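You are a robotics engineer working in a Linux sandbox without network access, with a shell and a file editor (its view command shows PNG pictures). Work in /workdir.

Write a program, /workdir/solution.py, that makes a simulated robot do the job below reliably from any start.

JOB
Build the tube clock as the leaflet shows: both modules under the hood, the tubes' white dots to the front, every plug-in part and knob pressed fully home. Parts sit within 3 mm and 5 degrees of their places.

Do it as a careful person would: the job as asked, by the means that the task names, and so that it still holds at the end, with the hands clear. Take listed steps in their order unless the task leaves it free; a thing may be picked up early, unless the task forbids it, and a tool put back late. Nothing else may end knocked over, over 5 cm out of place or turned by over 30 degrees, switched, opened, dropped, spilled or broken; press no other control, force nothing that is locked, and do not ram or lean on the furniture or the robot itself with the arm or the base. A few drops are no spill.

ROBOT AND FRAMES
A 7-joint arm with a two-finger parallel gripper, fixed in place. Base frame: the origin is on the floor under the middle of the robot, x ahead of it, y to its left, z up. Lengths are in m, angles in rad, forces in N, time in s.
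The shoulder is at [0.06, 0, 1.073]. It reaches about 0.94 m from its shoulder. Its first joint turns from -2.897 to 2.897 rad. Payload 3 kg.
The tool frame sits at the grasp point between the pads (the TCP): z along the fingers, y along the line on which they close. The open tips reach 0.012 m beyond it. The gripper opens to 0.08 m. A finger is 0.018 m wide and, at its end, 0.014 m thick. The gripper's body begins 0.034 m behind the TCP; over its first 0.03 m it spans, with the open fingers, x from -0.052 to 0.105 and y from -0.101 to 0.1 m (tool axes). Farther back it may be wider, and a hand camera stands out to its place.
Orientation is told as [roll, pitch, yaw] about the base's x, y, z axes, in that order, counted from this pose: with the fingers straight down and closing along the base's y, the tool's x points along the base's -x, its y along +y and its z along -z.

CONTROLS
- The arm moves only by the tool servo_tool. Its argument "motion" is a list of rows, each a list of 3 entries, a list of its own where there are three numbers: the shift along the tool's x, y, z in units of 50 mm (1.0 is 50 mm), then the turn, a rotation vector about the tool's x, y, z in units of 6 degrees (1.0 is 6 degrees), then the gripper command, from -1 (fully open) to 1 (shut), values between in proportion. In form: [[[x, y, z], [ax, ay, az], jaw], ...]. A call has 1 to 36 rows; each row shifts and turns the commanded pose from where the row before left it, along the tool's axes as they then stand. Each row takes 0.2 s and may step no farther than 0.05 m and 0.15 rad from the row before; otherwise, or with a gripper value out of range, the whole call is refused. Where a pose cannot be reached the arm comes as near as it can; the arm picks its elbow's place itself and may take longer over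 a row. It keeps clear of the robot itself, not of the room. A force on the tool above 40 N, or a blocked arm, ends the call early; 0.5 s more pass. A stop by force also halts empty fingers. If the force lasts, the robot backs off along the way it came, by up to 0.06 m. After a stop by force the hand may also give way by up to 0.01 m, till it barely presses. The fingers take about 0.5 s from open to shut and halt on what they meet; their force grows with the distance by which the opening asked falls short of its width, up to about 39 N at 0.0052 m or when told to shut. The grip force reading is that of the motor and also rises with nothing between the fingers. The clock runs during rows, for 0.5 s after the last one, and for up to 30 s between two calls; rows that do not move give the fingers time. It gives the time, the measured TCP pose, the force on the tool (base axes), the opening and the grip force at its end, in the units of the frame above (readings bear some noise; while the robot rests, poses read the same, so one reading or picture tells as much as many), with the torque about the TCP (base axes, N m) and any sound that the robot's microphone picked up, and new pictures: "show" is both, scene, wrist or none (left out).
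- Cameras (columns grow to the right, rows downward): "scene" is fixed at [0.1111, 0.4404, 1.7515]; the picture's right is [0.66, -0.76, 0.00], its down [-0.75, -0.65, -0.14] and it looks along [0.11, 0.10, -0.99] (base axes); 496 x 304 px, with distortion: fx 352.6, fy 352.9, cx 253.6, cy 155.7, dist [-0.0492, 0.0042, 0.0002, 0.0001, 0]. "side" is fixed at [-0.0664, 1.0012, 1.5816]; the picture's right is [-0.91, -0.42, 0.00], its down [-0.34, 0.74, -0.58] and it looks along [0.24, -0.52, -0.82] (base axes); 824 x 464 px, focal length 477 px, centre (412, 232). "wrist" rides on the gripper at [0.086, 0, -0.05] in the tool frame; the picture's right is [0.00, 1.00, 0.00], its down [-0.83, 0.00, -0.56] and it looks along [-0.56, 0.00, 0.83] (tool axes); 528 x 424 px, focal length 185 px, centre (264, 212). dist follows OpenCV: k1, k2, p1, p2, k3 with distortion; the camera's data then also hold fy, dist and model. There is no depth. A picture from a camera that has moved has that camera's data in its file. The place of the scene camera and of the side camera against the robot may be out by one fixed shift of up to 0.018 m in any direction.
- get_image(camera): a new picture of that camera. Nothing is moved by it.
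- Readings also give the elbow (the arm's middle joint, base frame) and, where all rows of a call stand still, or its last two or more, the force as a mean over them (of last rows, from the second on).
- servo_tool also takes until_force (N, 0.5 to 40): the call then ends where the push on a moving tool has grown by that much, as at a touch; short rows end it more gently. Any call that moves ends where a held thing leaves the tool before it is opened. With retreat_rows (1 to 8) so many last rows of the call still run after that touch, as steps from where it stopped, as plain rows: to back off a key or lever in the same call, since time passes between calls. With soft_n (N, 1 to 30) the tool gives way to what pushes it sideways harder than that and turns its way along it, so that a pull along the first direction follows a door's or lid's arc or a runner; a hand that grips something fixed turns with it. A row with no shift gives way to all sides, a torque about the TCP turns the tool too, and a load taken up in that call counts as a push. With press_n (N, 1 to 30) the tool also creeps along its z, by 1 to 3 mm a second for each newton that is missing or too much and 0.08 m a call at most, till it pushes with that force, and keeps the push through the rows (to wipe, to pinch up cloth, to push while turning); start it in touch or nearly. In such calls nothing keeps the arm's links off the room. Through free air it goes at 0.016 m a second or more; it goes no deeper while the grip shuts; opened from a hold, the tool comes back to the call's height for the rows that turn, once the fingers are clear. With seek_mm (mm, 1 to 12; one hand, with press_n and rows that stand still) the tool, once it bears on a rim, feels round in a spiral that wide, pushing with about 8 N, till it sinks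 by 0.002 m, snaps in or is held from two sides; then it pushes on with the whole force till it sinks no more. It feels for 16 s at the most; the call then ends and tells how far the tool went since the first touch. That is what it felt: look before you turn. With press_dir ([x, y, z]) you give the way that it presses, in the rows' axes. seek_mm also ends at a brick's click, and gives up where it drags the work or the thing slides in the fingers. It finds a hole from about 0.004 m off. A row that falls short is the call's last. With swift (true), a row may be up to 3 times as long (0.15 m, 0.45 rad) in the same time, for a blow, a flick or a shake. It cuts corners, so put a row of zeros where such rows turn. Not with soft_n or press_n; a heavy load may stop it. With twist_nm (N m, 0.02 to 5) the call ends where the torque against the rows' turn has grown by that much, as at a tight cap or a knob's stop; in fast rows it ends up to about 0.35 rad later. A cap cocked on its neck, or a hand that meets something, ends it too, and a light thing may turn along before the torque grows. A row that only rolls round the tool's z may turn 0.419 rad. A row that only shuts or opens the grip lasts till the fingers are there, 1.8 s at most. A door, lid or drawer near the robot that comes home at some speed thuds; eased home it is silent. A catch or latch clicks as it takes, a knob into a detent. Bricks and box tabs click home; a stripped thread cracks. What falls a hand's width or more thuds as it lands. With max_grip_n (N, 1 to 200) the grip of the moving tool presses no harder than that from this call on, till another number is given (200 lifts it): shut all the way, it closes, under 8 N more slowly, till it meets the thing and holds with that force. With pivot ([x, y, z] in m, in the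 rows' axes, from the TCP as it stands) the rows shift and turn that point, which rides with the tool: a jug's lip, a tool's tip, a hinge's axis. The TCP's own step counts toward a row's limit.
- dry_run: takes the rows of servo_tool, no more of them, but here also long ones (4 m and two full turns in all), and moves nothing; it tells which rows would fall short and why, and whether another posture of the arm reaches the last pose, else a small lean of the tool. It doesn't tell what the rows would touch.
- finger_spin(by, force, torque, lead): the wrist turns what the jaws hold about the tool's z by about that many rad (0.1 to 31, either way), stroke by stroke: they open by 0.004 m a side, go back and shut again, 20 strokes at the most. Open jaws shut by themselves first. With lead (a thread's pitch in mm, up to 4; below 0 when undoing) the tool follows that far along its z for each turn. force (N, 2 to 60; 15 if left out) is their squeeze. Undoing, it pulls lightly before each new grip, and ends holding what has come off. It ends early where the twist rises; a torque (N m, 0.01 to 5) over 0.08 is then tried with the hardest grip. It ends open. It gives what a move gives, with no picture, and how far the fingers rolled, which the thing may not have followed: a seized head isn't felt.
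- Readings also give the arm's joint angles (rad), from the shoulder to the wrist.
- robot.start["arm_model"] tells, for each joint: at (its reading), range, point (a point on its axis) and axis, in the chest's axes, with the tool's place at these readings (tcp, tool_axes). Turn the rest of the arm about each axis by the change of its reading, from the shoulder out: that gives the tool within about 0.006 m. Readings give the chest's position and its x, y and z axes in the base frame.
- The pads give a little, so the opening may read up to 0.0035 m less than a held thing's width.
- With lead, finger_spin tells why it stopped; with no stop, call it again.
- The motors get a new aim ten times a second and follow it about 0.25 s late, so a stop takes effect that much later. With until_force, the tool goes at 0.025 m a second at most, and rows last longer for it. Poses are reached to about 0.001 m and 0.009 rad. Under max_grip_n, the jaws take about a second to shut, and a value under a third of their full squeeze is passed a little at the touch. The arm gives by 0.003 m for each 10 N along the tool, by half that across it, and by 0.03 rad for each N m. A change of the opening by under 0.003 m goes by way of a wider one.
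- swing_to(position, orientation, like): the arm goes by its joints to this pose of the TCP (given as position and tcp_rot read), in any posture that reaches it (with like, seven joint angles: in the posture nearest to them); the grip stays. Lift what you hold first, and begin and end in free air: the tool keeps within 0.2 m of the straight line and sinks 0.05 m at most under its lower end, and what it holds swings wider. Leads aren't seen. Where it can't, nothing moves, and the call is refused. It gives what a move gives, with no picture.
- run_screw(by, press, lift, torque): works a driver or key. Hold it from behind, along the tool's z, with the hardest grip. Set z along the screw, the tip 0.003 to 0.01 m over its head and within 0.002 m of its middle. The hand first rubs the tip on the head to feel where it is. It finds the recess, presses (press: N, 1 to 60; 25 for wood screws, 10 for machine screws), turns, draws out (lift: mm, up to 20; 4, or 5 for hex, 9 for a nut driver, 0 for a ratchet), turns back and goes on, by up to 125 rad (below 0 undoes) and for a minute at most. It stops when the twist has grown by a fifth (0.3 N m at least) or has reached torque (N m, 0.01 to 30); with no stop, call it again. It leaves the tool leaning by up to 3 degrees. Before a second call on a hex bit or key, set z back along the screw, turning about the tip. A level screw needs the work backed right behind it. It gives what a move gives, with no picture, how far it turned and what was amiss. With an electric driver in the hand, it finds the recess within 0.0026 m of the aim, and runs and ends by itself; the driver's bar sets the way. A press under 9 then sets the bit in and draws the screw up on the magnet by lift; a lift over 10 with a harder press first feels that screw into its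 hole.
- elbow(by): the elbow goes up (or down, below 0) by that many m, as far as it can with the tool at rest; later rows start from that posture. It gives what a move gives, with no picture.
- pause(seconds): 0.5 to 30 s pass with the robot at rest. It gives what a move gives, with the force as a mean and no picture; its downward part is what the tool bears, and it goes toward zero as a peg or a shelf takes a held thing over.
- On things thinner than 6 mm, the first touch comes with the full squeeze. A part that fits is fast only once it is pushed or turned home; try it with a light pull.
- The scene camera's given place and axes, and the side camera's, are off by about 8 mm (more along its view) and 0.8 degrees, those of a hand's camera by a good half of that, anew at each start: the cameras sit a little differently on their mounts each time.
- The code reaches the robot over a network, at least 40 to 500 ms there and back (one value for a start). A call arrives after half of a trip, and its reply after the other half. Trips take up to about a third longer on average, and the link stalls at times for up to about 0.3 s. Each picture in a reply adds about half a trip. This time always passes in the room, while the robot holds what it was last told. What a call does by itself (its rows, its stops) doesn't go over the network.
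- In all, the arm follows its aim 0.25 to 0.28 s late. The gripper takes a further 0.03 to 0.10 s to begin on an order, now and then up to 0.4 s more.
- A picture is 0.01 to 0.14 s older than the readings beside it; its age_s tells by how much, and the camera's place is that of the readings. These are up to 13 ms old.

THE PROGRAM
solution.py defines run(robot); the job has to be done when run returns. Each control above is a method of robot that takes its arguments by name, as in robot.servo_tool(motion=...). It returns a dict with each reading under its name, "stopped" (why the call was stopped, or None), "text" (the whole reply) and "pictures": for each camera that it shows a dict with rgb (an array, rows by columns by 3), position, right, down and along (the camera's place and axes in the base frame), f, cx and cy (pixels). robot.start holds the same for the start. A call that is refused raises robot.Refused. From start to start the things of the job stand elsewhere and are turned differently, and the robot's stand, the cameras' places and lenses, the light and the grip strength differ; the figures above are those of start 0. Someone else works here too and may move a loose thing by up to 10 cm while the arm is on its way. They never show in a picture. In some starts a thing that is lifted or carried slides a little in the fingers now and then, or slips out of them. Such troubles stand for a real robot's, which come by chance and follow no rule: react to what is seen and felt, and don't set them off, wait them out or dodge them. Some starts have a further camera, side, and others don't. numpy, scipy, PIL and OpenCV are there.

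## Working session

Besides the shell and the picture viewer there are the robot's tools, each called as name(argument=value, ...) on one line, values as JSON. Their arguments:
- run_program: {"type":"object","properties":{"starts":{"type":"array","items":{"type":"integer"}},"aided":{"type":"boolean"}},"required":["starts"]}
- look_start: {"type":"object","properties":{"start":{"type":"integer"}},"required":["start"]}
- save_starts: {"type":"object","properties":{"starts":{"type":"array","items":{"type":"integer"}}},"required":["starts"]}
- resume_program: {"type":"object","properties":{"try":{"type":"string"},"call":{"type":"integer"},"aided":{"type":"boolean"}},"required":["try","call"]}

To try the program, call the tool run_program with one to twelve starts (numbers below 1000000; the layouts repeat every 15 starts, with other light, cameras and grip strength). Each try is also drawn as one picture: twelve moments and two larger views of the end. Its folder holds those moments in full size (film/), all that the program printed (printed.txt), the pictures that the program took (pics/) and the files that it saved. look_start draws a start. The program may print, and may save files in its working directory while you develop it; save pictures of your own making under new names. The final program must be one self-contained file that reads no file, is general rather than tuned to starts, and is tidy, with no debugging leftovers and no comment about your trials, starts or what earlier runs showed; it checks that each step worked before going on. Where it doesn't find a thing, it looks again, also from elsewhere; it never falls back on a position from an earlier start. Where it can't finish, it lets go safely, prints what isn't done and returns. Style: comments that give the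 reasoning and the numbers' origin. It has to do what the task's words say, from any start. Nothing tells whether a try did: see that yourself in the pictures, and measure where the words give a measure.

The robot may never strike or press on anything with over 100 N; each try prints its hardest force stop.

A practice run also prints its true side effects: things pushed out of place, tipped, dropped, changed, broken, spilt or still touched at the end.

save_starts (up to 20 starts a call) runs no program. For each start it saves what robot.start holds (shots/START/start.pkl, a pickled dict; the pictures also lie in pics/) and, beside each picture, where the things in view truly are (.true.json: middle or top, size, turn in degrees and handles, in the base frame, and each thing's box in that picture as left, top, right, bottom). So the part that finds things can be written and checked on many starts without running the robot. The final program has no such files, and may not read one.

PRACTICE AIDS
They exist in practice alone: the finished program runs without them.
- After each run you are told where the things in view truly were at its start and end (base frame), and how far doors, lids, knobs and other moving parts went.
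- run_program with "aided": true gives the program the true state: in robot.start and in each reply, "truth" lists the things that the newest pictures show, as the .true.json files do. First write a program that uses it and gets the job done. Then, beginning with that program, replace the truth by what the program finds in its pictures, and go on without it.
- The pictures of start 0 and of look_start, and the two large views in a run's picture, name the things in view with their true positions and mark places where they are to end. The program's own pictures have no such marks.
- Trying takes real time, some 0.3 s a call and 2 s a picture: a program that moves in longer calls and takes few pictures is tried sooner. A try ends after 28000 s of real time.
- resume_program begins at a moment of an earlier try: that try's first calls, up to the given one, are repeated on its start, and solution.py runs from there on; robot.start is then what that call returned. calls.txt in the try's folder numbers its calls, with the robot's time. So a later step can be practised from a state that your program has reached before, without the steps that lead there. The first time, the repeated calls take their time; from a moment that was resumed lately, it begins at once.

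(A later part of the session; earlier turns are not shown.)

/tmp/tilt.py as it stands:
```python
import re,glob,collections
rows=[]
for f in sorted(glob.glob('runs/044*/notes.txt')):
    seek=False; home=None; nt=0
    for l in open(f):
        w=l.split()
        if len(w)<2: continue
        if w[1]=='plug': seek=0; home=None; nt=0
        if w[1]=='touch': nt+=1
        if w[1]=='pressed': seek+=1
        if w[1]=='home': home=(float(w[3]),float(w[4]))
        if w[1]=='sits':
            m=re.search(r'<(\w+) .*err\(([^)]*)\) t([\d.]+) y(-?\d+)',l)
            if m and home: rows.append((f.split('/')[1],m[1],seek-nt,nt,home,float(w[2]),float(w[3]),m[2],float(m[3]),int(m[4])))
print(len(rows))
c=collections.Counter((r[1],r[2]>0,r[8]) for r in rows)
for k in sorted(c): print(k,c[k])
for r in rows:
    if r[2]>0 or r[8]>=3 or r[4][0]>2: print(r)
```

run_program(starts=[208,214,211,212,213,215,218,219,223,229,233,238], aided=true)

```text
start 208: the program ran to its end; ended at 990 s after 520 calls; force stops 0; side effects: none; picture: runs/044_start208/film.png
truly, at the start (base frame, m): clock hood middle [0.339, 0.438, 0.766], turned -45.0 degrees; blue power module middle [0.494, 0.256, 0.763], turned 43.0 degrees; purple timer module middle [0.17, 0.587, 0.762], turned -45.0 degrees; number tube middle [0.284, 0.736, 0.761], turned -103.0 degrees; number tube middle [0.276, 0.7, 0.786], turned -45.0 degrees; number tube middle [0.601, 0.375, 0.786], turned -45.0 degrees; number tube middle [0.651, 0.325, 0.786], turned -45.0 degrees; colon lamp middle [0.259, 0.602, 0.779], turned 38.0 degrees; brass knob middle [0.163, 0.686, 0.758], turned -45.0 degrees; brass knob middle [0.566, 0.283, 0.758], turned -45.0 degrees; clock board middle [0.389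, 0.488, 0.75], turned -45.0 degrees; clock base middle [0.431, 0.53, 0.783], turned -45.0 degrees
truly, at the end (base frame, m): clock hood middle [0.43, 0.529, 0.788], turned -45.0 degrees; blue power module middle [0.352, 0.609, 0.786], turned -45.0 degrees; purple timer module middle [0.509, 0.45, 0.786], turned -45.0 degrees; number tube middle [0.455, 0.505, 0.83], turned -44.0 degrees; number tube middle [0.38, 0.581, 0.831], turned -45.0 degrees; number tube middle [0.407, 0.554, 0.83], turned -45.0 degrees; number tube middle [0.482, 0.479, 0.831], turned -46.0 degrees; colon lamp middle [0.431, 0.53, 0.825], turned 134.0 degrees; brass knob middle [0.329, 0.632, 0.814], turned 28.0 degrees; brass knob middle [0.532, 0.427, 0.814], turned 148.0 degrees; clock base middle [0.431, 0.53, 0.783], turned -45.0 degrees; clock board middle [0.389, 0.488, 0.75], turned -45.0 degrees; clock leaflet middle [0.659, 0.664, 0.873], turned -51.0 degrees
Setback: the number tube has slid by 5 mm and swung by 1 degrees.
The clock is built.

start 214: the program ran to its end; ended at 1101 s after 571 calls; force stops 0; side effects: none; picture: runs/044_start214/film.png
truly, at the start (base frame, m): clock hood middle [0.233, 0.474, 0.766], turned -45.0 degrees; blue power module middle [0.378, 0.325, 0.76], turned 47.0 degrees; purple timer module middle [0.087, 0.642, 0.76], turned 7.0 degrees; number tube middle [0.12, 0.785, 0.786], turned -45.0 degrees; number tube middle [0.17, 0.735, 0.786], turned -45.0 degrees; number tube middle [0.46, 0.436, 0.774], turned 155.0 degrees; number tube middle [0.556, 0.435, 0.761], turned 31.0 degrees; colon lamp middle [0.112, 0.718, 0.779], turned 8.0 degrees; brass knob middle [0.057, 0.721, 0.758], turned -45.0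 degrees; brass knob middle [0.462, 0.344, 0.758], turned -5.0 degrees; clock board middle [0.283, 0.523, 0.75], turned -45.0 degrees; clock base middle [0.325, 0.566, 0.783], turned -45.0 degrees
truly, at the end (base frame, m): clock hood middle [0.323, 0.563, 0.788], turned -46.0 degrees; blue power module middle [0.246, 0.644, 0.786], turned -46.0 degrees; purple timer module middle [0.402, 0.483, 0.786], turned -46.0 degrees; number tube middle [0.273, 0.615, 0.831], turned -46.0 degrees; number tube middle [0.375, 0.512, 0.831], turned -45.0 degrees; number tube middle [0.3, 0.588, 0.83], turned -46.0 degrees; number tube middle [0.347, 0.539, 0.83], turned -46.0 degrees; colon lamp middle [0.324, 0.563, 0.825], turned -47.0 degrees; brass knob middle [0.223, 0.667, 0.814], turned 8.0 degrees; brass knob middle [0.424, 0.46, 0.814], turned 87.0 degrees; clock base middle [0.324, 0.564, 0.783], turned -46.0 degrees; clock board middle [0.283, 0.523, 0.75], turned -45.0 degrees; clock leaflet middle [0.604, 0.672, 0.873], turned -29.0 degrees
Setback: the purple module has slid by 0 mm and swung by 13 degrees.
Setback: the hand met something: stopped in row 9: the force on the tool changed by as much as was asked; the commanded pose now lies on the row's line, as far along as the tool got.
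The clock is built.

start 211: the program ran to its end; ended at 897 s after 425 calls; force stops 0; side effects: none; picture: runs/044_start211/film.png
truly, at the start (base frame, m): clock hood middle [0.269, 0.368, 0.766], turned -45.0 degrees; blue power module middle [0.417, 0.198, 0.762], turned -45.0 degrees; purple timer module middle [0.099, 0.516, 0.762], turned -45.0 degrees; number tube middle [0.156, 0.679, 0.786], turned -45.0 degrees; number tube middle [0.205, 0.629, 0.786], turned -45.0 degrees; number tube middle [0.53, 0.304, 0.786], turned -45.0 degrees; number tube middle [0.58, 0.255, 0.786], turned -45.0 degrees; colon lamp middle [0.12, 0.637, 0.779], turned -89.0 degrees; brass knob middle [0.092, 0.615, 0.758], turned -45.0 degrees; brass knob middle [0.495, 0.212, 0.758], turned -45.0 degrees
truly, at the end (base frame, m): clock hood middle [0.36, 0.46, 0.788], turned -45.0 degrees; blue power module middle [0.281, 0.539, 0.786], turned -45.0 degrees; purple timer module middle [0.44, 0.381, 0.786], turned -45.0 degrees; number tube middle [0.309, 0.51, 0.83], turned -45.0 degrees; number tube middle [0.411, 0.409, 0.831], turned -44.0 degrees; number tube middle [0.384, 0.436, 0.83], turned -44.0 degrees; number tube middle [0.336, 0.484, 0.831], turned -45.0 degrees; colon lamp middle [0.36, 0.46, 0.825], turned -44.0 degrees; brass knob middle [0.258, 0.561, 0.814], turned 83.0 degrees; brass knob middle [0.462, 0.358, 0.814], turned 57.0 degrees; clock base middle [0.36, 0.46, 0.783], turned -45.0 degrees; clock board middle [0.318, 0.417, 0.75], turned -45.0 degrees; clock leaflet middle [0.632, 0.564, 0.873], turned -35.0 degrees
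Setback: the number tube has slid by 7 mm and swung by 0 degrees.
Setback: the knob is not in the hand.
The clock is built.

start 212: the program ran to its end; ended at 980 s after 517 calls; force stops 0; side effects: none; picture: runs/044_start212/film.png
truly, at the start (base frame, m): clock hood middle [0.198, 0.509, 0.766], turned -45.0 degrees; blue power module middle [0.346, 0.339, 0.762], turned -45.0 degrees; purple timer module middle [0.028, 0.658, 0.762], turned -45.0 degrees; number tube middle [0.085, 0.82, 0.786], turned -45.0 degrees; number tube middle [0.134, 0.771, 0.786], turned -45.0 degrees; number tube middle [0.46, 0.445, 0.786], turned -45.0 degrees; number tube middle [0.509, 0.396, 0.786], turned -45.0 degrees; colon lamp middle [0.273, 0.74, 0.779], turned -176.0 degrees; brass knob middle [0.002, 0.762, 0.758], turned -69.0 degrees; brass knob middle [0.413, 0.362, 0.758], turned 70.0 degrees; clock board middle [0.247, 0.559, 0.75], turned -45.0 degrees; clock base middle [0.29, 0.601, 0.783], turned -45.0 degrees
truly, at the end (base frame, m): clock hood middle [0.289, 0.6, 0.788], turned -45.0 degrees; blue power module middle [0.21, 0.68, 0.786], turned -46.0 degrees; purple timer module middle [0.368, 0.521, 0.786], turned -46.0 degrees; number tube middle [0.238, 0.652, 0.831], turned -45.0 degrees; number tube middle [0.34, 0.549, 0.831], turned -44.0 degrees; number tube middle [0.313, 0.576, 0.831], turned -45.0 degrees; number tube middle [0.265, 0.625, 0.83], turned -46.0 degrees; colon lamp middle [0.289, 0.601, 0.825], turned 135.0 degrees; brass knob middle [0.188, 0.703, 0.814], turned -131.0 degrees; brass knob middle [0.391, 0.498, 0.814], turned 109.0 degrees; clock base middle [0.289, 0.6, 0.783], turned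 -45.0 degrees; clock board middle [0.247, 0.559, 0.75], turned -45.0 degrees; clock leaflet middle [0.427, 0.839, 0.873], turned -29.0 degrees
Setback: the purple module does not show in the hand as it should.
Setback: the purple module has slid by 2 mm and swung by 7 degrees.
Setback: the purple module does not show in the hand as it should.
The clock is built.

start 213: the program ran to its end; ended at 1834 s after 884 calls; force stops 0; side effects: none; picture: runs/044_start213/film.png
truly, at the start (base frame, m): clock hood middle [0.269, 0.368, 0.766], turned -45.0 degrees; blue power module middle [0.417, 0.198, 0.762], turned -45.0 degrees; purple timer module middle [0.099, 0.516, 0.762], turned -45.0 degrees; number tube middle [0.173, 0.688, 0.784], turned -168.0 degrees; number tube middle [0.206, 0.655, 0.784], turned 18.0 degrees; number tube middle [0.53, 0.304, 0.786], turned -45.0 degrees; number tube middle [0.586, 0.275, 0.784], turned 120.0 degrees; colon lamp middle [0.443, 0.482, 0.779], turned -153.0 degrees; brass knob middle [0.092, 0.615, 0.758], turned -45.0 degrees; brass knob middle [0.515, 0.214, 0.758], turned 47.0 degrees; clock base middle [0.361, 0.46, 0.783], turned -45.0 degrees; clock board middle [0.318, 0.417, 0.75], turned -45.0 degrees
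truly, at the end (base frame, m): clock hood middle [0.36, 0.459, 0.788], turned -45.0 degrees; blue power module middle [0.281, 0.539, 0.786], turned -45.0 degrees; purple timer module middle [0.439, 0.38, 0.786], turned -45.0 degrees; number tube middle [0.31, 0.51, 0.83], turned -43.0 degrees; number tube middle [0.384, 0.435, 0.831], turned -43.0 degrees; number tube middle [0.336, 0.483, 0.83], turned -44.0 degrees; number tube middle [0.411, 0.408, 0.83], turned -45.0 degrees; colon lamp middle [0.36, 0.46, 0.825], turned -45.0 degrees; brass knob middle [0.258, 0.561, 0.814], turned 48.0 degrees; brass knob middle [0.462, 0.358, 0.814], turned 16.0 degrees; clock base middle [0.36, 0.459, 0.783], turned -45.0 degrees; clock board middle [0.318, 0.417, 0.75], turned -45.0 degrees; clock leaflet middle [0.61, 0.633, 0.873], turned -61.0 degrees
Setback: the colon lamp has slid by 4 mm and swung by 0 degrees.
Setback: the number tube has slid by 25 mm and swung by 0 degrees.
Setback: the number tube has slid by 14 mm and swung by 0 degrees.
Setback: a swing fell short: the held thing left the tool; the commanded pose is now the measured one.
Setback: the hand met something: stopped in row 11: the force on the tool changed by as much as was asked; the commanded pose now lies on the row's line, as far along as the tool got.
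Setback: a swing fell short: the held thing left the tool; the commanded pose is now the measured one.
Setback: something has been moved.
Setback: something has been moved.
Setback: a knob is not in sight.
Setback: a knob is not in sight.
Setback: something has been moved.
The clock is built.

start 215: the program ran to its end; ended at 984 s after 543 calls; force stops 0; side effects: none; picture: runs/044_start215/film.png
truly, at the start (base frame, m): clock hood middle [0.269, 0.509, 0.766], turned -45.0 degrees; blue power module middle [0.417, 0.339, 0.762], turned -45.0 degrees; purple timer module middle [0.099, 0.658, 0.762], turned -45.0 degrees; number tube middle [0.156, 0.82, 0.786], turned -45.0 degrees; number tube middle [0.205, 0.771, 0.786], turned -45.0 degrees; number tube middle [0.53, 0.445, 0.786], turned -45.0 degrees; number tube middle [0.614, 0.439, 0.761], turned -35.0 degrees; colon lamp middle [0.03, 0.646, 0.779], turned -127.0 degrees; brass knob middle [0.092, 0.757, 0.758], turned -45.0 degrees; brass knob middle [0.479, 0.358, 0.758], turned -2.0 degrees
truly, at the end (base frame, m): clock hood middle [0.36, 0.601, 0.788], turned -45.0 degrees; blue power module middle [0.281, 0.68, 0.786], turned -44.0 degrees; purple timer module middle [0.44, 0.522, 0.786], turned -45.0 degrees; number tube middle [0.31, 0.652, 0.83], turned -45.0 degrees; number tube middle [0.411, 0.55, 0.831], turned -43.0 degrees; number tube middle [0.336, 0.625, 0.83], turned -46.0 degrees; number tube middle [0.385, 0.577, 0.831], turned -43.0 degrees; colon lamp middle [0.361, 0.601, 0.825], turned 133.0 degrees; brass knob middle [0.259, 0.703, 0.814], turned 176.0 degrees; brass knob middle [0.462, 0.499, 0.814], turned 38.0 degrees; clock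 base middle [0.361, 0.601, 0.783], turned -45.0 degrees; clock board middle [0.318, 0.559, 0.75], turned -45.0 degrees; clock leaflet middle [0.544, 0.773, 0.873], turned -40.0 degrees
Setback: the blue module is not in the hand.
Setback: the number tube has slid by 15 mm and swung by 1 degrees.
Setback: the number tube has slid by 15 mm and swung by 0 degrees.
The clock is built.

start 218: the program ran to its end; ended at 1042 s after 567 calls; force stops 0; side effects: none; picture: runs/044_start218/film.png
truly, at the start (base frame, m): clock hood middle [0.163, 0.474, 0.766], turned -45.0 degrees; blue power module middle [0.331, 0.313, 0.76], turned -149.0 degrees; purple timer module middle [0.001, 0.655, 0.76], turned -83.0 degrees; number tube middle [0.093, 0.825, 0.761], turned -54.0 degrees; number tube middle [0.099, 0.735, 0.786], turned -45.0 degrees; number tube middle [0.424, 0.41, 0.786], turned -45.0 degrees; number tube middle [0.474, 0.361, 0.786], turned -45.0 degrees; colon lamp middle [0.077, 0.663, 0.779], turned 141.0 degrees; brass knob middle [-0.013, 0.73, 0.758], turned -36.0 degrees; brass knob middle [0.389, 0.318, 0.758], turned -45.0 degrees; clock base middle [0.255, 0.566, 0.783], turned -45.0 degrees; clock board middle [0.212, 0.523, 0.75], turned -45.0 degrees
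truly, at the end (base frame, m): clock hood middle [0.254, 0.566, 0.788], turned -45.0 degrees; blue power module middle [0.175, 0.645, 0.786], turned -45.0 degrees; purple timer module middle [0.334, 0.487, 0.786], turned -45.0 degrees; number tube middle [0.279, 0.542, 0.83], turned -45.0 degrees; number tube middle [0.203, 0.617, 0.83], turned -45.0 degrees; number tube middle [0.23, 0.59, 0.83], turned -45.0 degrees; number tube middle [0.305, 0.515, 0.83], turned -45.0 degrees; colon lamp middle [0.254, 0.566, 0.825], turned -46.0 degrees; brass knob middle [0.153, 0.668, 0.814], turned 100.0 degrees; brass knob middle [0.356, 0.464, 0.814], turned -5.0 degrees; clock base middle [0.254, 0.566, 0.783], turned -45.0 degrees; clock board middle [0.212, 0.523, 0.75], turned -45.0 degrees; clock leaflet middle [0.441, 0.766, 0.873], turned -37.0 degrees
Setback: the fingers missed the knob.
The clock is built.

start 219: the program ran to its end; ended at 1049 s after 605 calls; force stops 0; side effects: none; picture: runs/044_start219/film.png
truly, at the start (base frame, m): clock hood middle [0.269, 0.438, 0.766], turned -45.0 degrees; blue power module middle [0.429, 0.304, 0.76], turned -50.0 degrees; purple timer module middle [0.119, 0.582, 0.761], turned 25.0 degrees; number tube middle [0.156, 0.75, 0.786], turned -45.0 degrees; number tube middle [0.205, 0.7, 0.786], turned -45.0 degrees; number tube middle [0.53, 0.375, 0.786], turned -45.0 degrees; number tube middle [0.58, 0.325, 0.786], turned -45.0 degrees; colon lamp middle [0.191, 0.421, 0.779], turned -153.0 degrees; brass knob middle [0.092, 0.686, 0.758], turned -45.0 degrees; brass knob middle [0.495, 0.283, 0.758], turned -45.0 degrees
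truly, at the end (base frame, m): clock hood middle [0.36, 0.53, 0.788], turned -45.0 degrees; blue power module middle [0.281, 0.61, 0.786], turned -45.0 degrees; purple timer module middle [0.439, 0.451, 0.786], turned -44.0 degrees; number tube middle [0.31, 0.581, 0.83], turned -44.0 degrees; number tube middle [0.411, 0.479, 0.83], turned -44.0 degrees; number tube middle [0.384, 0.506, 0.83], turned -45.0 degrees; number tube middle [0.336, 0.554, 0.83], turned -45.0 degrees; colon lamp middle [0.36, 0.53, 0.825], turned 135.0 degrees; brass knob middle [0.259, 0.632, 0.814], turned 9.0 degrees; brass knob middle [0.462, 0.428, 0.814], turned -154.0 degrees; clock base middle [0.36, 0.53, 0.783], turned -45.0 degrees; clock board middle [0.318, 0.488, 0.75], turned -45.0 degrees; clock leaflet middle [0.551, 0.703, 0.873], turned -40.0 degrees
Setback: the blue module has slid by 9 mm and swung by 3 degrees.
Setback: there is no free way for the hand.
Setback: a swing fell short: the held thing left the tool; the commanded pose is now the measured one.
Setback: the number tube has slid by 8 mm and swung by 1 degrees.
The clock is built.

start 223: the program ran to its end; ended at 1054 s after 523 calls; force stops 0; side effects: none; picture: runs/044_start223/film.png
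truly, at the start (base frame, m): clock hood middle [0.339, 0.438, 0.766], turned -45.0 degrees; blue power module middle [0.494, 0.256, 0.763], turned 43.0 degrees; purple timer module middle [0.17, 0.587, 0.762], turned -45.0 degrees; number tube middle [0.284, 0.736, 0.761], turned -103.0 degrees; number tube middle [0.276, 0.7, 0.786], turned -45.0 degrees; number tube middle [0.601, 0.375, 0.786], turned -45.0 degrees; number tube middle [0.651, 0.325, 0.786], turned -45.0 degrees; colon lamp middle [0.259, 0.602, 0.779], turned 38.0 degrees; brass knob middle [0.163, 0.686, 0.758], turned -45.0 degrees; brass knob middle [0.566, 0.283, 0.758], turned -45.0 degrees; clock board middle [0.389, 0.488, 0.75], turned -45.0 degrees; clock base middle [0.431, 0.53, 0.783], turned -45.0 degrees; clock leaflet middle [0.659, 0.664, 0.873], turned -51.0 degrees
truly, at the end (base frame, m): clock hood middle [0.431, 0.53, 0.788], turned -45.0 degrees; blue power module middle [0.352, 0.61, 0.786], turned -45.0 degrees; purple timer module middle [0.51, 0.451, 0.786], turned -45.0 degrees; number tube middle [0.455, 0.506, 0.831], turned -45.0 degrees; number tube middle [0.38, 0.581, 0.83], turned -44.0 degrees; number tube middle [0.482, 0.48, 0.83], turned -45.0 degrees; number tube middle [0.407, 0.555, 0.83], turned -46.0 degrees; colon lamp middle [0.431, 0.53, 0.825], turned 135.0 degrees; brass knob middle [0.329, 0.632, 0.814], turned -20.0 degrees; brass knob middle [0.533, 0.429, 0.814], turned -52.0 degrees; clock base middle [0.431, 0.53, 0.783], turned -45.0 degrees; clock board middle [0.389, 0.488, 0.75], turned -45.0 degrees; clock leaflet middle [0.659, 0.664, 0.873], turned -51.0 degrees
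Setback: the number tube has slid by 16 mm and swung by 0 degrees.
Setback: a swing fell short: the held thing left the tool; the commanded pose is now the measured one.
The clock is built.

start 229: the program ran to its end; ended at 900 s after 520 calls; force stops 0; side effects: none; picture: runs/044_start229/film.png
truly, at the start (base frame, m): clock hood middle [0.233, 0.474, 0.766], turned -45.0 degrees; blue power module middle [0.378, 0.325, 0.76], turned 47.0 degrees; purple timer module middle [0.087, 0.642, 0.76], turned 7.0 degrees; number tube middle [0.12, 0.785, 0.786], turned -45.0 degrees; number tube middle [0.17, 0.735, 0.786], turned -45.0 degrees; number tube middle [0.46, 0.436, 0.774], turned 155.0 degrees; number tube middle [0.556, 0.435, 0.761], turned 31.0 degrees; colon lamp middle [0.112, 0.718, 0.779], turned 8.0 degrees; brass knob middle [0.057, 0.721, 0.758], turned -45.0 degrees; brass knob middle [0.462, 0.344, 0.758], turned -5.0 degrees; clock board middle [0.283, 0.523, 0.75], turned -45.0 degrees
truly, at the end (base frame, m): clock hood middle [0.325, 0.565, 0.788], turned -45.0 degrees; blue power module middle [0.246, 0.645, 0.786], turned -45.0 degrees; purple timer module middle [0.404, 0.486, 0.786], turned -45.0 degrees; number tube middle [0.274, 0.617, 0.83], turned -45.0 degrees; number tube middle [0.376, 0.515, 0.83], turned -45.0 degrees; number tube middle [0.301, 0.589, 0.831], turned -45.0 degrees; number tube middle [0.349, 0.541, 0.83], turned -45.0 degrees; colon lamp middle [0.325, 0.566, 0.825], turned -45.0 degrees; brass knob middle [0.223, 0.667, 0.814], turned -125.0 degrees; brass knob middle [0.427, 0.464, 0.814], turned 4.0 degrees; clock base middle [0.325, 0.566, 0.783], turned -45.0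 degrees; clock board middle [0.283, 0.523, 0.75], turned -45.0 degrees; clock leaflet middle [0.604, 0.672, 0.873], turned -29.0 degrees
The clock is built.

start 233: the program ran to its end; ended at 1065 s after 507 calls; force stops 0; side effects: none; picture: runs/044_start233/film.png
truly, at the start (base frame, m): clock hood middle [0.163, 0.474, 0.766], turned -45.0 degrees; blue power module middle [0.331, 0.313, 0.76], turned -149.0 degrees; purple timer module middle [0.001, 0.655, 0.76], turned -83.0 degrees; number tube middle [0.093, 0.825, 0.761], turned -54.0 degrees; number tube middle [0.099, 0.735, 0.786], turned -45.0 degrees; number tube middle [0.424, 0.41, 0.786], turned -45.0 degrees; number tube middle [0.474, 0.361, 0.786], turned -45.0 degrees; colon lamp middle [0.077, 0.663, 0.779], turned 141.0 degrees; brass knob middle [-0.013, 0.73, 0.758], turned -36.0 degrees; brass knob middle [0.389, 0.318, 0.758], turned -45.0 degrees; clock board middle [0.212, 0.523, 0.75], turned -45.0 degrees; clock base middle [0.255, 0.566, 0.783], turned -45.0 degrees
truly, at the end (base frame, m): clock hood middle [0.254, 0.562, 0.788], turned -45.0 degrees; blue power module middle [0.174, 0.642, 0.786], turned -44.0 degrees; purple timer module middle [0.333, 0.484, 0.786], turned -45.0 degrees; number tube middle [0.278, 0.539, 0.831], turned -46.0 degrees; number tube middle [0.202, 0.614, 0.831], turned -44.0 degrees; number tube middle [0.229, 0.587, 0.83], turned -44.0 degrees; number tube middle [0.305, 0.512, 0.83], turned -45.0 degrees; colon lamp middle [0.254, 0.563, 0.825], turned -46.0 degrees; brass knob middle [0.151, 0.664, 0.814], turned 7.0 degrees; brass knob middle [0.356, 0.462, 0.814], turned 28.0 degrees; clock base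 middle [0.254, 0.563, 0.783], turned -45.0 degrees; clock board middle [0.212, 0.523, 0.75], turned -45.0 degrees; clock leaflet middle [0.441, 0.766, 0.873], turned -37.0 degrees
The clock is built.

start 238: the program ran to its end; ended at 858 s after 455 calls; force stops 0; side effects: none; picture: runs/044_start238/film.png
truly, at the start (base frame, m): clock hood middle [0.339, 0.438, 0.766], turned -45.0 degrees; blue power module middle [0.494, 0.256, 0.763], turned 43.0 degrees; purple timer module middle [0.17, 0.587, 0.762], turned -45.0 degrees; number tube middle [0.284, 0.736, 0.761], turned -103.0 degrees; number tube middle [0.276, 0.7, 0.786], turned -45.0 degrees; number tube middle [0.601, 0.375, 0.786], turned -45.0 degrees; number tube middle [0.651, 0.325, 0.786], turned -45.0 degrees; colon lamp middle [0.259, 0.602, 0.779], turned 38.0 degrees; brass knob middle [0.163, 0.686, 0.758], turned -45.0 degrees; brass knob middle [0.566, 0.283, 0.758], turned -45.0 degrees; clock board middle [0.389, 0.488, 0.75], turned -45.0 degrees; clock base middle [0.431, 0.53, 0.783], turned -45.0 degrees
truly, at the end (base frame, m): clock hood middle [0.431, 0.53, 0.788], turned -45.0 degrees; blue power module middle [0.352, 0.609, 0.786], turned -45.0 degrees; purple timer module middle [0.51, 0.451, 0.786], turned -45.0 degrees; number tube middle [0.455, 0.506, 0.83], turned -43.0 degrees; number tube middle [0.38, 0.581, 0.831], turned -45.0 degrees; number tube middle [0.407, 0.554, 0.83], turned -44.0 degrees; number tube middle [0.482, 0.479, 0.83], turned -45.0 degrees; colon lamp middle [0.431, 0.53, 0.825], turned -45.0 degrees; brass knob middle [0.329, 0.632, 0.814], turned -49.0 degrees; brass knob middle [0.533, 0.429, 0.814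], turned 125.0 degrees; clock base middle [0.431, 0.53, 0.783], turned -45.0 degrees; clock board middle [0.389, 0.488, 0.75], turned -45.0 degrees; clock leaflet middle [0.659, 0.664, 0.873], turned -51.0 degrees
The clock is built.
```

```bash
cd /workdir && cp dev/solution_043.py solution.py; grep -A2 -B3 "passed its limit" runs/044_*/notes.txt | cut -c1-220; echo; grep "SETBACK\|upright" runs/044_*/notes.txt | cut -c1-220; sed -i "s#runs/0\[23\]\*#runs/044*#" /tmp/tilt.py; python3 /tmp/tilt.py
```

```text
runs/044_start208/notes.txt:652/342/67 SETBACK the number tube has slid by 5 mm and swung by 1 degrees (72.3 58.1 137.2) (0.23 0.07 0.13) 18.20
runs/044_start211/notes.txt:594/275/62 SETBACK the number tube has slid by 7 mm and swung by 0 degrees (71.4 60.2 137.4) (-0.08 -0.27 -0.33) 18.30
runs/044_start211/notes.txt:737/349/71 SETBACK the knob is not in the hand (-298.7 -19.6 110.4) (0.1 0.5 -0.8) 0.00
runs/044_start212/notes.txt:301/141/43 SETBACK the purple module does not show in the hand as it should (112.3 63.8 115.5) (-0.24 -0.18 -0.08) 22.70
runs/044_start212/notes.txt:344/159/51 SETBACK the purple module has slid by 2 mm and swung by 7 degrees (-225.5 -81.1 122.3) (0.05 -0.08 0.15) 22.70
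runs/044_start212/notes.txt:366/170/53 SETBACK the purple module does not show in the hand as it should (112 62.9 67) (-0.08 0.27 -0.09) 22.70
runs/044_start213/notes.txt:412/202/52 SETBACK the colon lamp has slid by 4 mm and swung by 0 degrees (-0.7 60.2 129.1) (-0.02 0.04 -0.08) 11.20
runs/044_start213/notes.txt:686/340/72 SETBACK the number tube has slid by 25 mm and swung by 0 degrees (34.2 59.6 167) (-0.14 0.13 -0.22) 18.00
runs/044_start213/notes.txt:756/375/79 SETBACK the number tube has slid by 14 mm and swung by 0 degrees (33.8 59.5 167.5) (0.15 -0.26 -0.23) 18.10
runs/044_start213/notes.txt:794/387/80     MOVE stand_upright plug {'step': 1, 'rest': 2, 'until_force': 12} (4.8 -2.3 0.1) (34.3 60.1 99.1)
runs/044_start213/notes.txt:796/388/80   upright (-3.8 2 0) 0.79 -1.67 (-0.3 -2.7 13.6)
runs/044_start213/notes.txt:869/426/85 SETBACK a swing fell short: the held thing left the tool; the comman (144.1 59.3 119.8) (-0.2 0 -0.2) 0.00
runs/044_start213/notes.txt:938/452/96 SETBACK the hand met something: stopped in row 11: the force on the  (169 185.5 33.5) (0.4 0.5 -0.3) 34.10
runs/044_start213/notes.txt:1088/524/111 SETBACK a swing fell short: the held thing left the tool; the comman (-365.3 -115.9 158.2) (0.6 0.6 -1.5) 0.10
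runs/044_start213/notes.txt:1192/573/128 SETBACK something has been moved (-323.1 -177.8 123.1) (0.06 0.35 0.18) 28.10
runs/044_start213/notes.txt:1298/622/145 SETBACK something has been moved (-323.3 -177.6 123.5) (0.13 -0.16 0.03) 28.10
runs/044_start213/notes.txt:1404/674/161 SETBACK a knob is not in sight (-63.8 -4.7 140.2) (-0.08 -0.01 0.11) 79.70
runs/044_start213/notes.txt:1516/727/177 SETBACK a knob is not in sight (-95 17.9 140.3) (-0.09 0.03 0.2) 79.70
runs/044_start213/notes.txt:1629/782/194 SETBACK something has been moved (-323.3 -177.5 122.2) (-0.03 -0.04 0.18) 28.40
runs/044_start214/notes.txt:395/186/50 SETBACK the purple module has slid by 0 mm and swung by 13 degrees (108.7 64.1 66.2) (-0.41 -0.03 0.29) 23.30
runs/044_start214/notes.txt:540/260/61 SETBACK the hand met something: stopped in row 9: the force on the t (0.5 -68.7 44.8) (-0.5 -0.3 2.3) 74.00
runs/044_start214/notes.txt:859/438/89     MOVE stand_upright plug {'step': 1, 'rest': 2, 'until_force': 12} (3.8 7.3 1.1) (71.4 56.6 88.4)
runs/044_start214/notes.txt:862/439/89   upright (-0.1 -2 0) 0.35 0.18 (-0.2 -0.4 13.5)
runs/044_start215/notes.txt:226/110/38 SETBACK the blue module is not in the hand (225.1 -80.4 122.5) (-0.9 0 -0.5) 0.00
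runs/044_start215/notes.txt:737/398/87 SETBACK the number tube has slid by 15 mm and swung by 1 degrees (72.5 60.7 137.3) (-0.02 0.09 -0.25) 18.00
runs/044_start215/notes.txt:881/481/100 SETBACK the number tube has slid by 15 mm and swung by 0 degrees (34 59.7 167.2) (0 -0.6 -0.1) 18.20
runs/044_start218/notes.txt:895/488/96 SETBACK the fingers missed the knob (-306.6 -12.7 14.7) (0.4 -0.11 -0.2) 36.10
runs/044_start219/notes.txt:263/133/41 SETBACK the blue module has slid by 9 mm and swung by 3 degrees (225.7 -82.2 38) (-1 -0.7 1.1) 23.90
runs/044_start219/notes.txt:263/133/41 SETBACK there is no free way for the hand (225.7 -82.2 38) (-1 -0.7 1.1) 23.90
runs/044_start219/notes.txt:293/148/47 SETBACK a swing fell short: the held thing left the tool; the comman (211 -58.8 212.3) (0.1 0.1 0.5) 0.00
runs/044_start219/notes.txt:946/539/108 SETBACK the number tube has slid by 8 mm and swung by 1 degrees (33.9 59.9 167.4) (-0.1 0.24 -0.35) 18.10
runs/044_start223/notes.txt:574/281/60 SETBACK the number tube has slid by 16 mm and swung by 0 degrees (71.7 59.8 137) (0.04 0 -0.12) 18.20
runs/044_start223/notes.txt:900/444/86 SETBACK a swing fell short: the held thing left the tool; the comman (-146.4 59.6 119.7) (0.2 -0.5 -0.9) 0.10
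108
('blue', False, 0.0) 5
('blue', False, 1.0) 5
('blue', False, 2.0) 2
('colon', False, 0.0) 11
('colon', False, 1.0) 1
('knob', False, 0.0) 23
('knob', True, 0.0) 1
('number', False, 0.0) 38
('number', False, 1.0) 5
('number', True, 0.0) 3
('number', True, 2.0) 2
('purple', False, 0.0) 6
('purple', False, 1.0) 4
('purple', True, 1.0) 1
('purple', True, 2.0) 1
('044_start208', 'purple', 2, 3, (1.11, 0.58), 0.85, 1.31, '-0.7 -0.3 -0.8', 1.0, 0)
('044_start208', 'number', 1, 1, (0.56, 1.64), 0.83, 1.54, '-0.3 0.3 -1.4', 2.0, -1)
('044_start208', 'knob', 1, 1, (0.41, 0.17), 0.87, 0.41, '-0.5 0.3 -0.8', 0.0, 193)
('044_start211', 'number', 1, 1, (0.3, 1.36), 0.73, 0.65, '-0.6 -0.2 -0.2', 0.0, -1)
('044_start213', 'number', 1, 1, (4.74, -1.38), 0.69, 0.54, '-0.3 -0.7 -1.1', 0.0, 2)
('044_start214', 'purple', 3, 3, (1.84, 0.33), 0.81, 1.99, '-0.7 -0.6 -0.4', 2.0, -1)
('044_start214', 'number', 1, 1, (2.23, 0.68), 0.81, 1.15, '-0.4 -0.8 -1', 2.0, 1)
('044_start219', 'number', 1, 1, (0.52, 1.23), 0.83, 0.51, '-0.6 0.3 -0.2', 0.0, 1)
```

```bash
cd /workdir; awk -F/ '$1>=900' runs/044_start213/notes.txt | grep -v "detail\|quality" | cut -c1-230 | head -60; echo ----; grep -B8 -A8 "fingers missed" runs/044_start218/notes.txt | cut -c1-230; echo ----; grep -B4 -A8 "met something" runs/044_start214/notes.txt | cut -c1-230
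```

```text
902/442/92 base 0.78 0.77 (0.05 0.26 0 0 0 0.49)
902/442/92 base 0.73 <base (-0.1 59.4 0) t0.0 y0.0 err(0.5 -0.5 0.9) t0 y0>
902/442/92 seed knob (168 188 5) 0.72
921/448/95 found 0.85 <knob (161.5 190.8 -0.5) t88.2 y86.0 err(0.25 0.24 -0.36) t90 y87>
921/448/95   bore (0 0 -0.09 0 0.07 0)
921/448/95   fine <knob (177.2 189.7 0) t91.8 y86.0 err(0.35 0.23 -0.36) t90 y87> True
921/448/95 plug <knob (177.2 189.7 0) t91.8 y86.0 err(0.35 0.23 -0.36) t90 y87> None
921/448/95 put right <knob (177.2 189.7 0) t91.8 y86.0 err(0.35 0.23 -0.36) t90 y87> [cost 48.4 tcp(-3.8 -6.7 8.1) tilt 91 (y168 t5 o34 c0.0) -> (-312.3 -109 9.9) t87 (y-180 t30 o34 c0.0)] False
932/451/96 confirm knob 0.67 (-0.09 0 -0.14 0 -0.43 -0.01)
938/452/96 SETBACK the hand met something: stopped in row 11: the force on the  (169 185.5 33.5) (0.4 0.5 -0.3) 34.10
978/471/103 base 0.76 0.76 (0 0.4 0 0 0 0.6)
978/471/103 base 0.74 <base (0.1 59.7 0) t0.0 y0.1 err(0.8 -0.2 0.9) t0 y0>
978/471/103 seed knob (172 184 -2) 0.65
999/481/106 found 0.88 <knob (161.5 190.6 -0.1) t89.6 y87.3 err(0.26 0.22 -0.11) t90 y87>
999/481/106   bore (0 0 0 0 0.08 0)
999/481/106   fine <knob (177.2 189.9 0.1) t90.4 y87.3 err(0.36 0.21 -0.11) t90 y87> True
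999/481/106 plug <knob (177.2 189.9 0.1) t90.4 y87.3 err(0.36 0.21 -0.11) t90 y87> None
999/481/106 put right <knob (177.2 189.9 0.1) t90.4 y87.3 err(0.36 0.21 -0.11) t90 y87> [cost 48.3 tcp(2.2 -6.6 8.2) tilt 91 (y7 t5 o35 c0.3) -> (-327.7 -108.8 9.8) t86 (y-180 t30 o35 c0.0)] False
1012/486/107 confirm knob 0.66 (-0.8 0 -0.1 0 -0.2 0)
1021/491/107 gripped 15.50 18.52 (-0.07 -0.17 -0.03) (0.04 0.21 0.32 0.1 0.04 -0.19)
1036/497/107 set down (-4.7 0.6 -8 0 0.1 0.1) (0.7 0 0.2)
1062/509/110 found 0.74 <knob (-327.1 -113.7 9.9) t90.5 y89.4 err(-0.45 0.21 -0.28) t90 y-90>
1062/509/110   bore (0 0 0.01 0 -0.09 0)
1062/509/110   fine <knob (-327.1 -113.7 9.9) t90.5 y89.4 err(-0.45 0.21 -0.28) t90 y-90> True
1062/509/110 plug <knob (-327.1 -113.7 9.9) t90.5 y89.4 err(-0.45 0.21 -0.28) t90 y-90> None
1062/509/110 put right <knob (-327.1 -113.7 9.9) t90.5 y89.4 err(-0.45 0.21 -0.28) t90 y-90> [cost 13.7 tcp(0 8.7 13) tilt 60 (y89 t30 o36 c0.0) -> (-321.2 0.3 2.3) t10 (y120 t50 o36 c0.0)] False
1071/515/111 confirm knob 0.79 (-0.02 0 0.4 0 0.22 0)
1080/520/111 gripped 20.20 20.50 (-0.06 -0.09 0.16) (-0.1 -0.41 -0.14 -0.45 0.27 -0.23)
1088/524/111 HEARD thud
1088/524/111     STOP the held thing left the tool; the commanded pose is now the  measured one
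1088/524/111 SETBACK a swing fell short: the held thing left the tool; the comman (-365.3 -115.9 158.2) (0.6 0.6 -1.5) 0.10
1121/540/118 base 0.76 0.76 (-1.5 -0.1 0 0 0 0.3)
1121/540/118 base 0.76 <base (0.2 59.6 0) t0.0 y0.1 err(0.9 -0.3 0.9) t0 y0>
1121/540/118 seed knob (-8 16 12) 0.52
1144/549/121 seed knob (28 16 12) 0.52
1169/562/124 seed knob (-332 -168 -2) 0.52
1185/570/127 found 0.58 <knob (-334.9 -174.1 0.2) t90.5 y89.8 err(-0.45 -0.04 0.02) t90 y-90>
1185/570/127   bore (0 0 0.05 0 -0.07 0)
1185/570/127   fine <knob (-334.9 -174.1 0.2) t90.5 y89.8 err(-0.45 -0.04 0.02) t90 y-90> True
1185/570/127 plug <knob (-334.9 -174.1 0.2) t90.5 y89.8 err(-0.45 -0.04 0.02) t90 y-90> None
1185/570/127 put right <knob (-334.9 -174.1 0.2) t90.5 y89.8 err(-0.45 -0.04 0.02) t90 y-90> [cost 24.2 tcp(-3.5 13.1 11.6) tilt 75 (y90 t22 o28 c0.0) -> (-323.3 -110 4.2) t25 (y90 t50 o36 c0.0)] False
1192/573/128 confirm knob 0.34 (-0.02 0 0.23 0 0.13 0)
1192/573/128 SETBACK something has been moved (-323.1 -177.8 123.1) (0.06 0.35 0.18) 28.10
1225/589/135 base 0.77 0.77 (-1.2 0.2 0 0 0 0.7)
1225/589/135 base 0.72 <base (0 59.4 0) t0.0 y0.1 err(0.7 -0.5 0.9) t0 y0>
1225/589/135 seed knob (-12 16 12) 0.49
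1248/598/138 seed knob (24 16 12) 0.49
1273/611/141 seed knob (-324 -164 12) 0.49
1290/619/144 found 0.57 <knob (-335.1 -174.2 0.2) t91.2 y91.6 err(-0.6 0.1 0) t90 y-90>
1290/619/144   bore (0 0 0.22 0 -0.05 0)
1290/619/144   fine <knob (-335.1 -174.2 0.2) t91.2 y91.6 err(-0.6 0.1 0) t90 y-90> True
1290/619/144 plug <knob (-335.1 -174.2 0.2) t91.2 y91.6 err(-0.6 0.1 0) t90 y-90> None
1290/619/144 put right <knob (-335.1 -174.2 0.2) t91.2 y91.6 err(-0.6 0.1 0) t90 y-90> [cost 26.2 tcp(-3.5 13.1 11.6) tilt 75 (y91 t22 o28 c2.0) -> (-323.3 -110 4.2) t25 (y90 t50 o36 c0.0)] False
1298/622/145 confirm knob 0.37 (-1 0 0.1 0 -0.2 0)
1298/622/145 SETBACK something has been moved (-323.3 -177.6 123.5) (0.13 -0.16 0.03) 28.10
1331/638/152 base 0.77 0.76 (-1 1 0 0 0 0.3)
1331/638/152 base 0.73 <base (0 59.6 0) t0.0 y0.1 err(0.7 -0.3 0.9) t0 y0>
1331/638/152 seed knob (28 16 12) 0.49
1356/649/155 seed knob (-28 16 12) 0.49
1381/662/158 seed knob (0 16 12) 0.49
----
860/468/94 confirm base 0.79 (0.03 0.07 0 0 0 0)
868/473/94   touch 0 0.10 6.58
870/474/94    pressed 0.41 4.48 (-1.5 -1 8.3) (-0.02 0.03 -0.01) []
872/475/94    home 18 0.56 0.68 (-1.3 -2.1 15.3) (-0.09 0.02 -0.01) ['snap']
879/479/95 sits 0.79 0.15 <number (33.7 60.1 46) t0.2 y0.2 err(-0.6 -0.7 0) t0 y0>
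879/479/95 plug <knob (-305.8 -12.9 0.7) t0.0 y42.5 err(0.1 -0.8 0.4) t0 y9> [cost 4.9 tcp(0 0 14) tilt 0 (y-17 t0 o36 c0.0) -> (-144.4 59.9 56) t0 (y75 t0 o36 c2.0)]
885/482/96 confirm knob 0.98 (-0.2 0.7 0 0 0 -0.1)
894/487/96 gripped 0.00 20.50 (0.08 0.02 -0.13) (0 0.9 -0.1 -0.2 0.1 -0.1)
895/488/96 SETBACK the fingers missed the knob (-306.6 -12.7 14.7) (0.4 -0.11 -0.2) 36.10
929/506/103 base 0.75 0.75 (0.5 0.2 0 0 0 -0.1)
929/506/103 base 0.75 <base (-0.2 60.3 0) t0.0 y-0.0 err(-0.5 -0.3 1) t0 y0>
929/506/103 seed knob (-264 40 12) 0.76
950/515/106 quality 0.69
950/515/106 found 0.92 <knob (-260.4 41 0.5) t1.2 y46.7 err(-0.33 -0.07 0.3) t0 y-5>
950/515/106   bore (0 0 0 -0.13 -0.13 -0.09)
950/515/106   fine <knob (-260.2 40.8 0.6) t0.0 y45.4 err(-0.3 -0.11 0.36) t0 y-5> True
950/515/106 plug <knob (-260.2 40.8 0.6) t0.0 y45.4 err(-0.3 -0.11 0.36) t0 y-5> [cost 4.5 tcp(0 0 16) tilt 0 (y-75 t0 o36 c0.0) -> (-144.2 60.3 56) t0 (y75 t0 o36 c1.0)]
----
528/256/60   fine <number (320.6 -36.3 0.4) t0.0 y-61.8 err(-0.1 -0.01 -0.01) t0 y-62> True
528/256/60 plug <hood (-0.1 -69.9 0) t0.0 y0.0 err(0.37 0.29 -0.39) t0 y0> [cost 1.1 tcp(0 0 24) tilt 0 (y90 t0 o74 c0.0) -> (0 59.3 22) t0 (y90 t0 o74 c0.0)]
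535/259/61 confirm hood 1.00 (-0.17 -0.21 0 0 0 -0.08)
535/259/61 confirm base 0.74 (0.2 -1.1 0 0 0 -0.7)
540/260/61 SETBACK the hand met something: stopped in row 9: the force on the t (0.5 -68.7 44.8) (-0.5 -0.3 2.3) 74.00
576/277/68 hood 0.87 <hood (-42.5 -27 0) t0.0 y-1.2 err(0.3 0.7 -0.4) t0 y-1>
576/277/68 hood 0.83 <hood (-43 -27.5 0.2) t0.1 y-0.9 err(-0.1 0.18 -0.17) t0 y-1>
576/277/68 base 0.61 0.59 (0.7 0.3 0 0 0 0.9)
576/277/68 base 0.72 <base (0.3 58.1 0) t0.0 y-0.7 err(0 0.2 0.6) t0 y-1>
576/277/68 plug <hood (-43 -27.5 0.2) t0.1 y-0.9 err(-0.1 0.18 -0.17) t0 y-1> [cost 7.6 tcp(0 0 36) tilt 0 (y89 t0 o74 c2.9) -> (0.3 58.1 22) t0 (y89 t0 o74 c0.0)]
588/280/69 confirm hood 1.00 (0.1 0.04 0 0 0 0.02)
588/280/69 confirm base 0.69 (-0.01 0.32 0 0 0 0.14)
597/285/69 gripped 57.60 58 (0.1 -0.2 0.15) (-0.3 0.6 0.5 0.3 -0.2 0)
```

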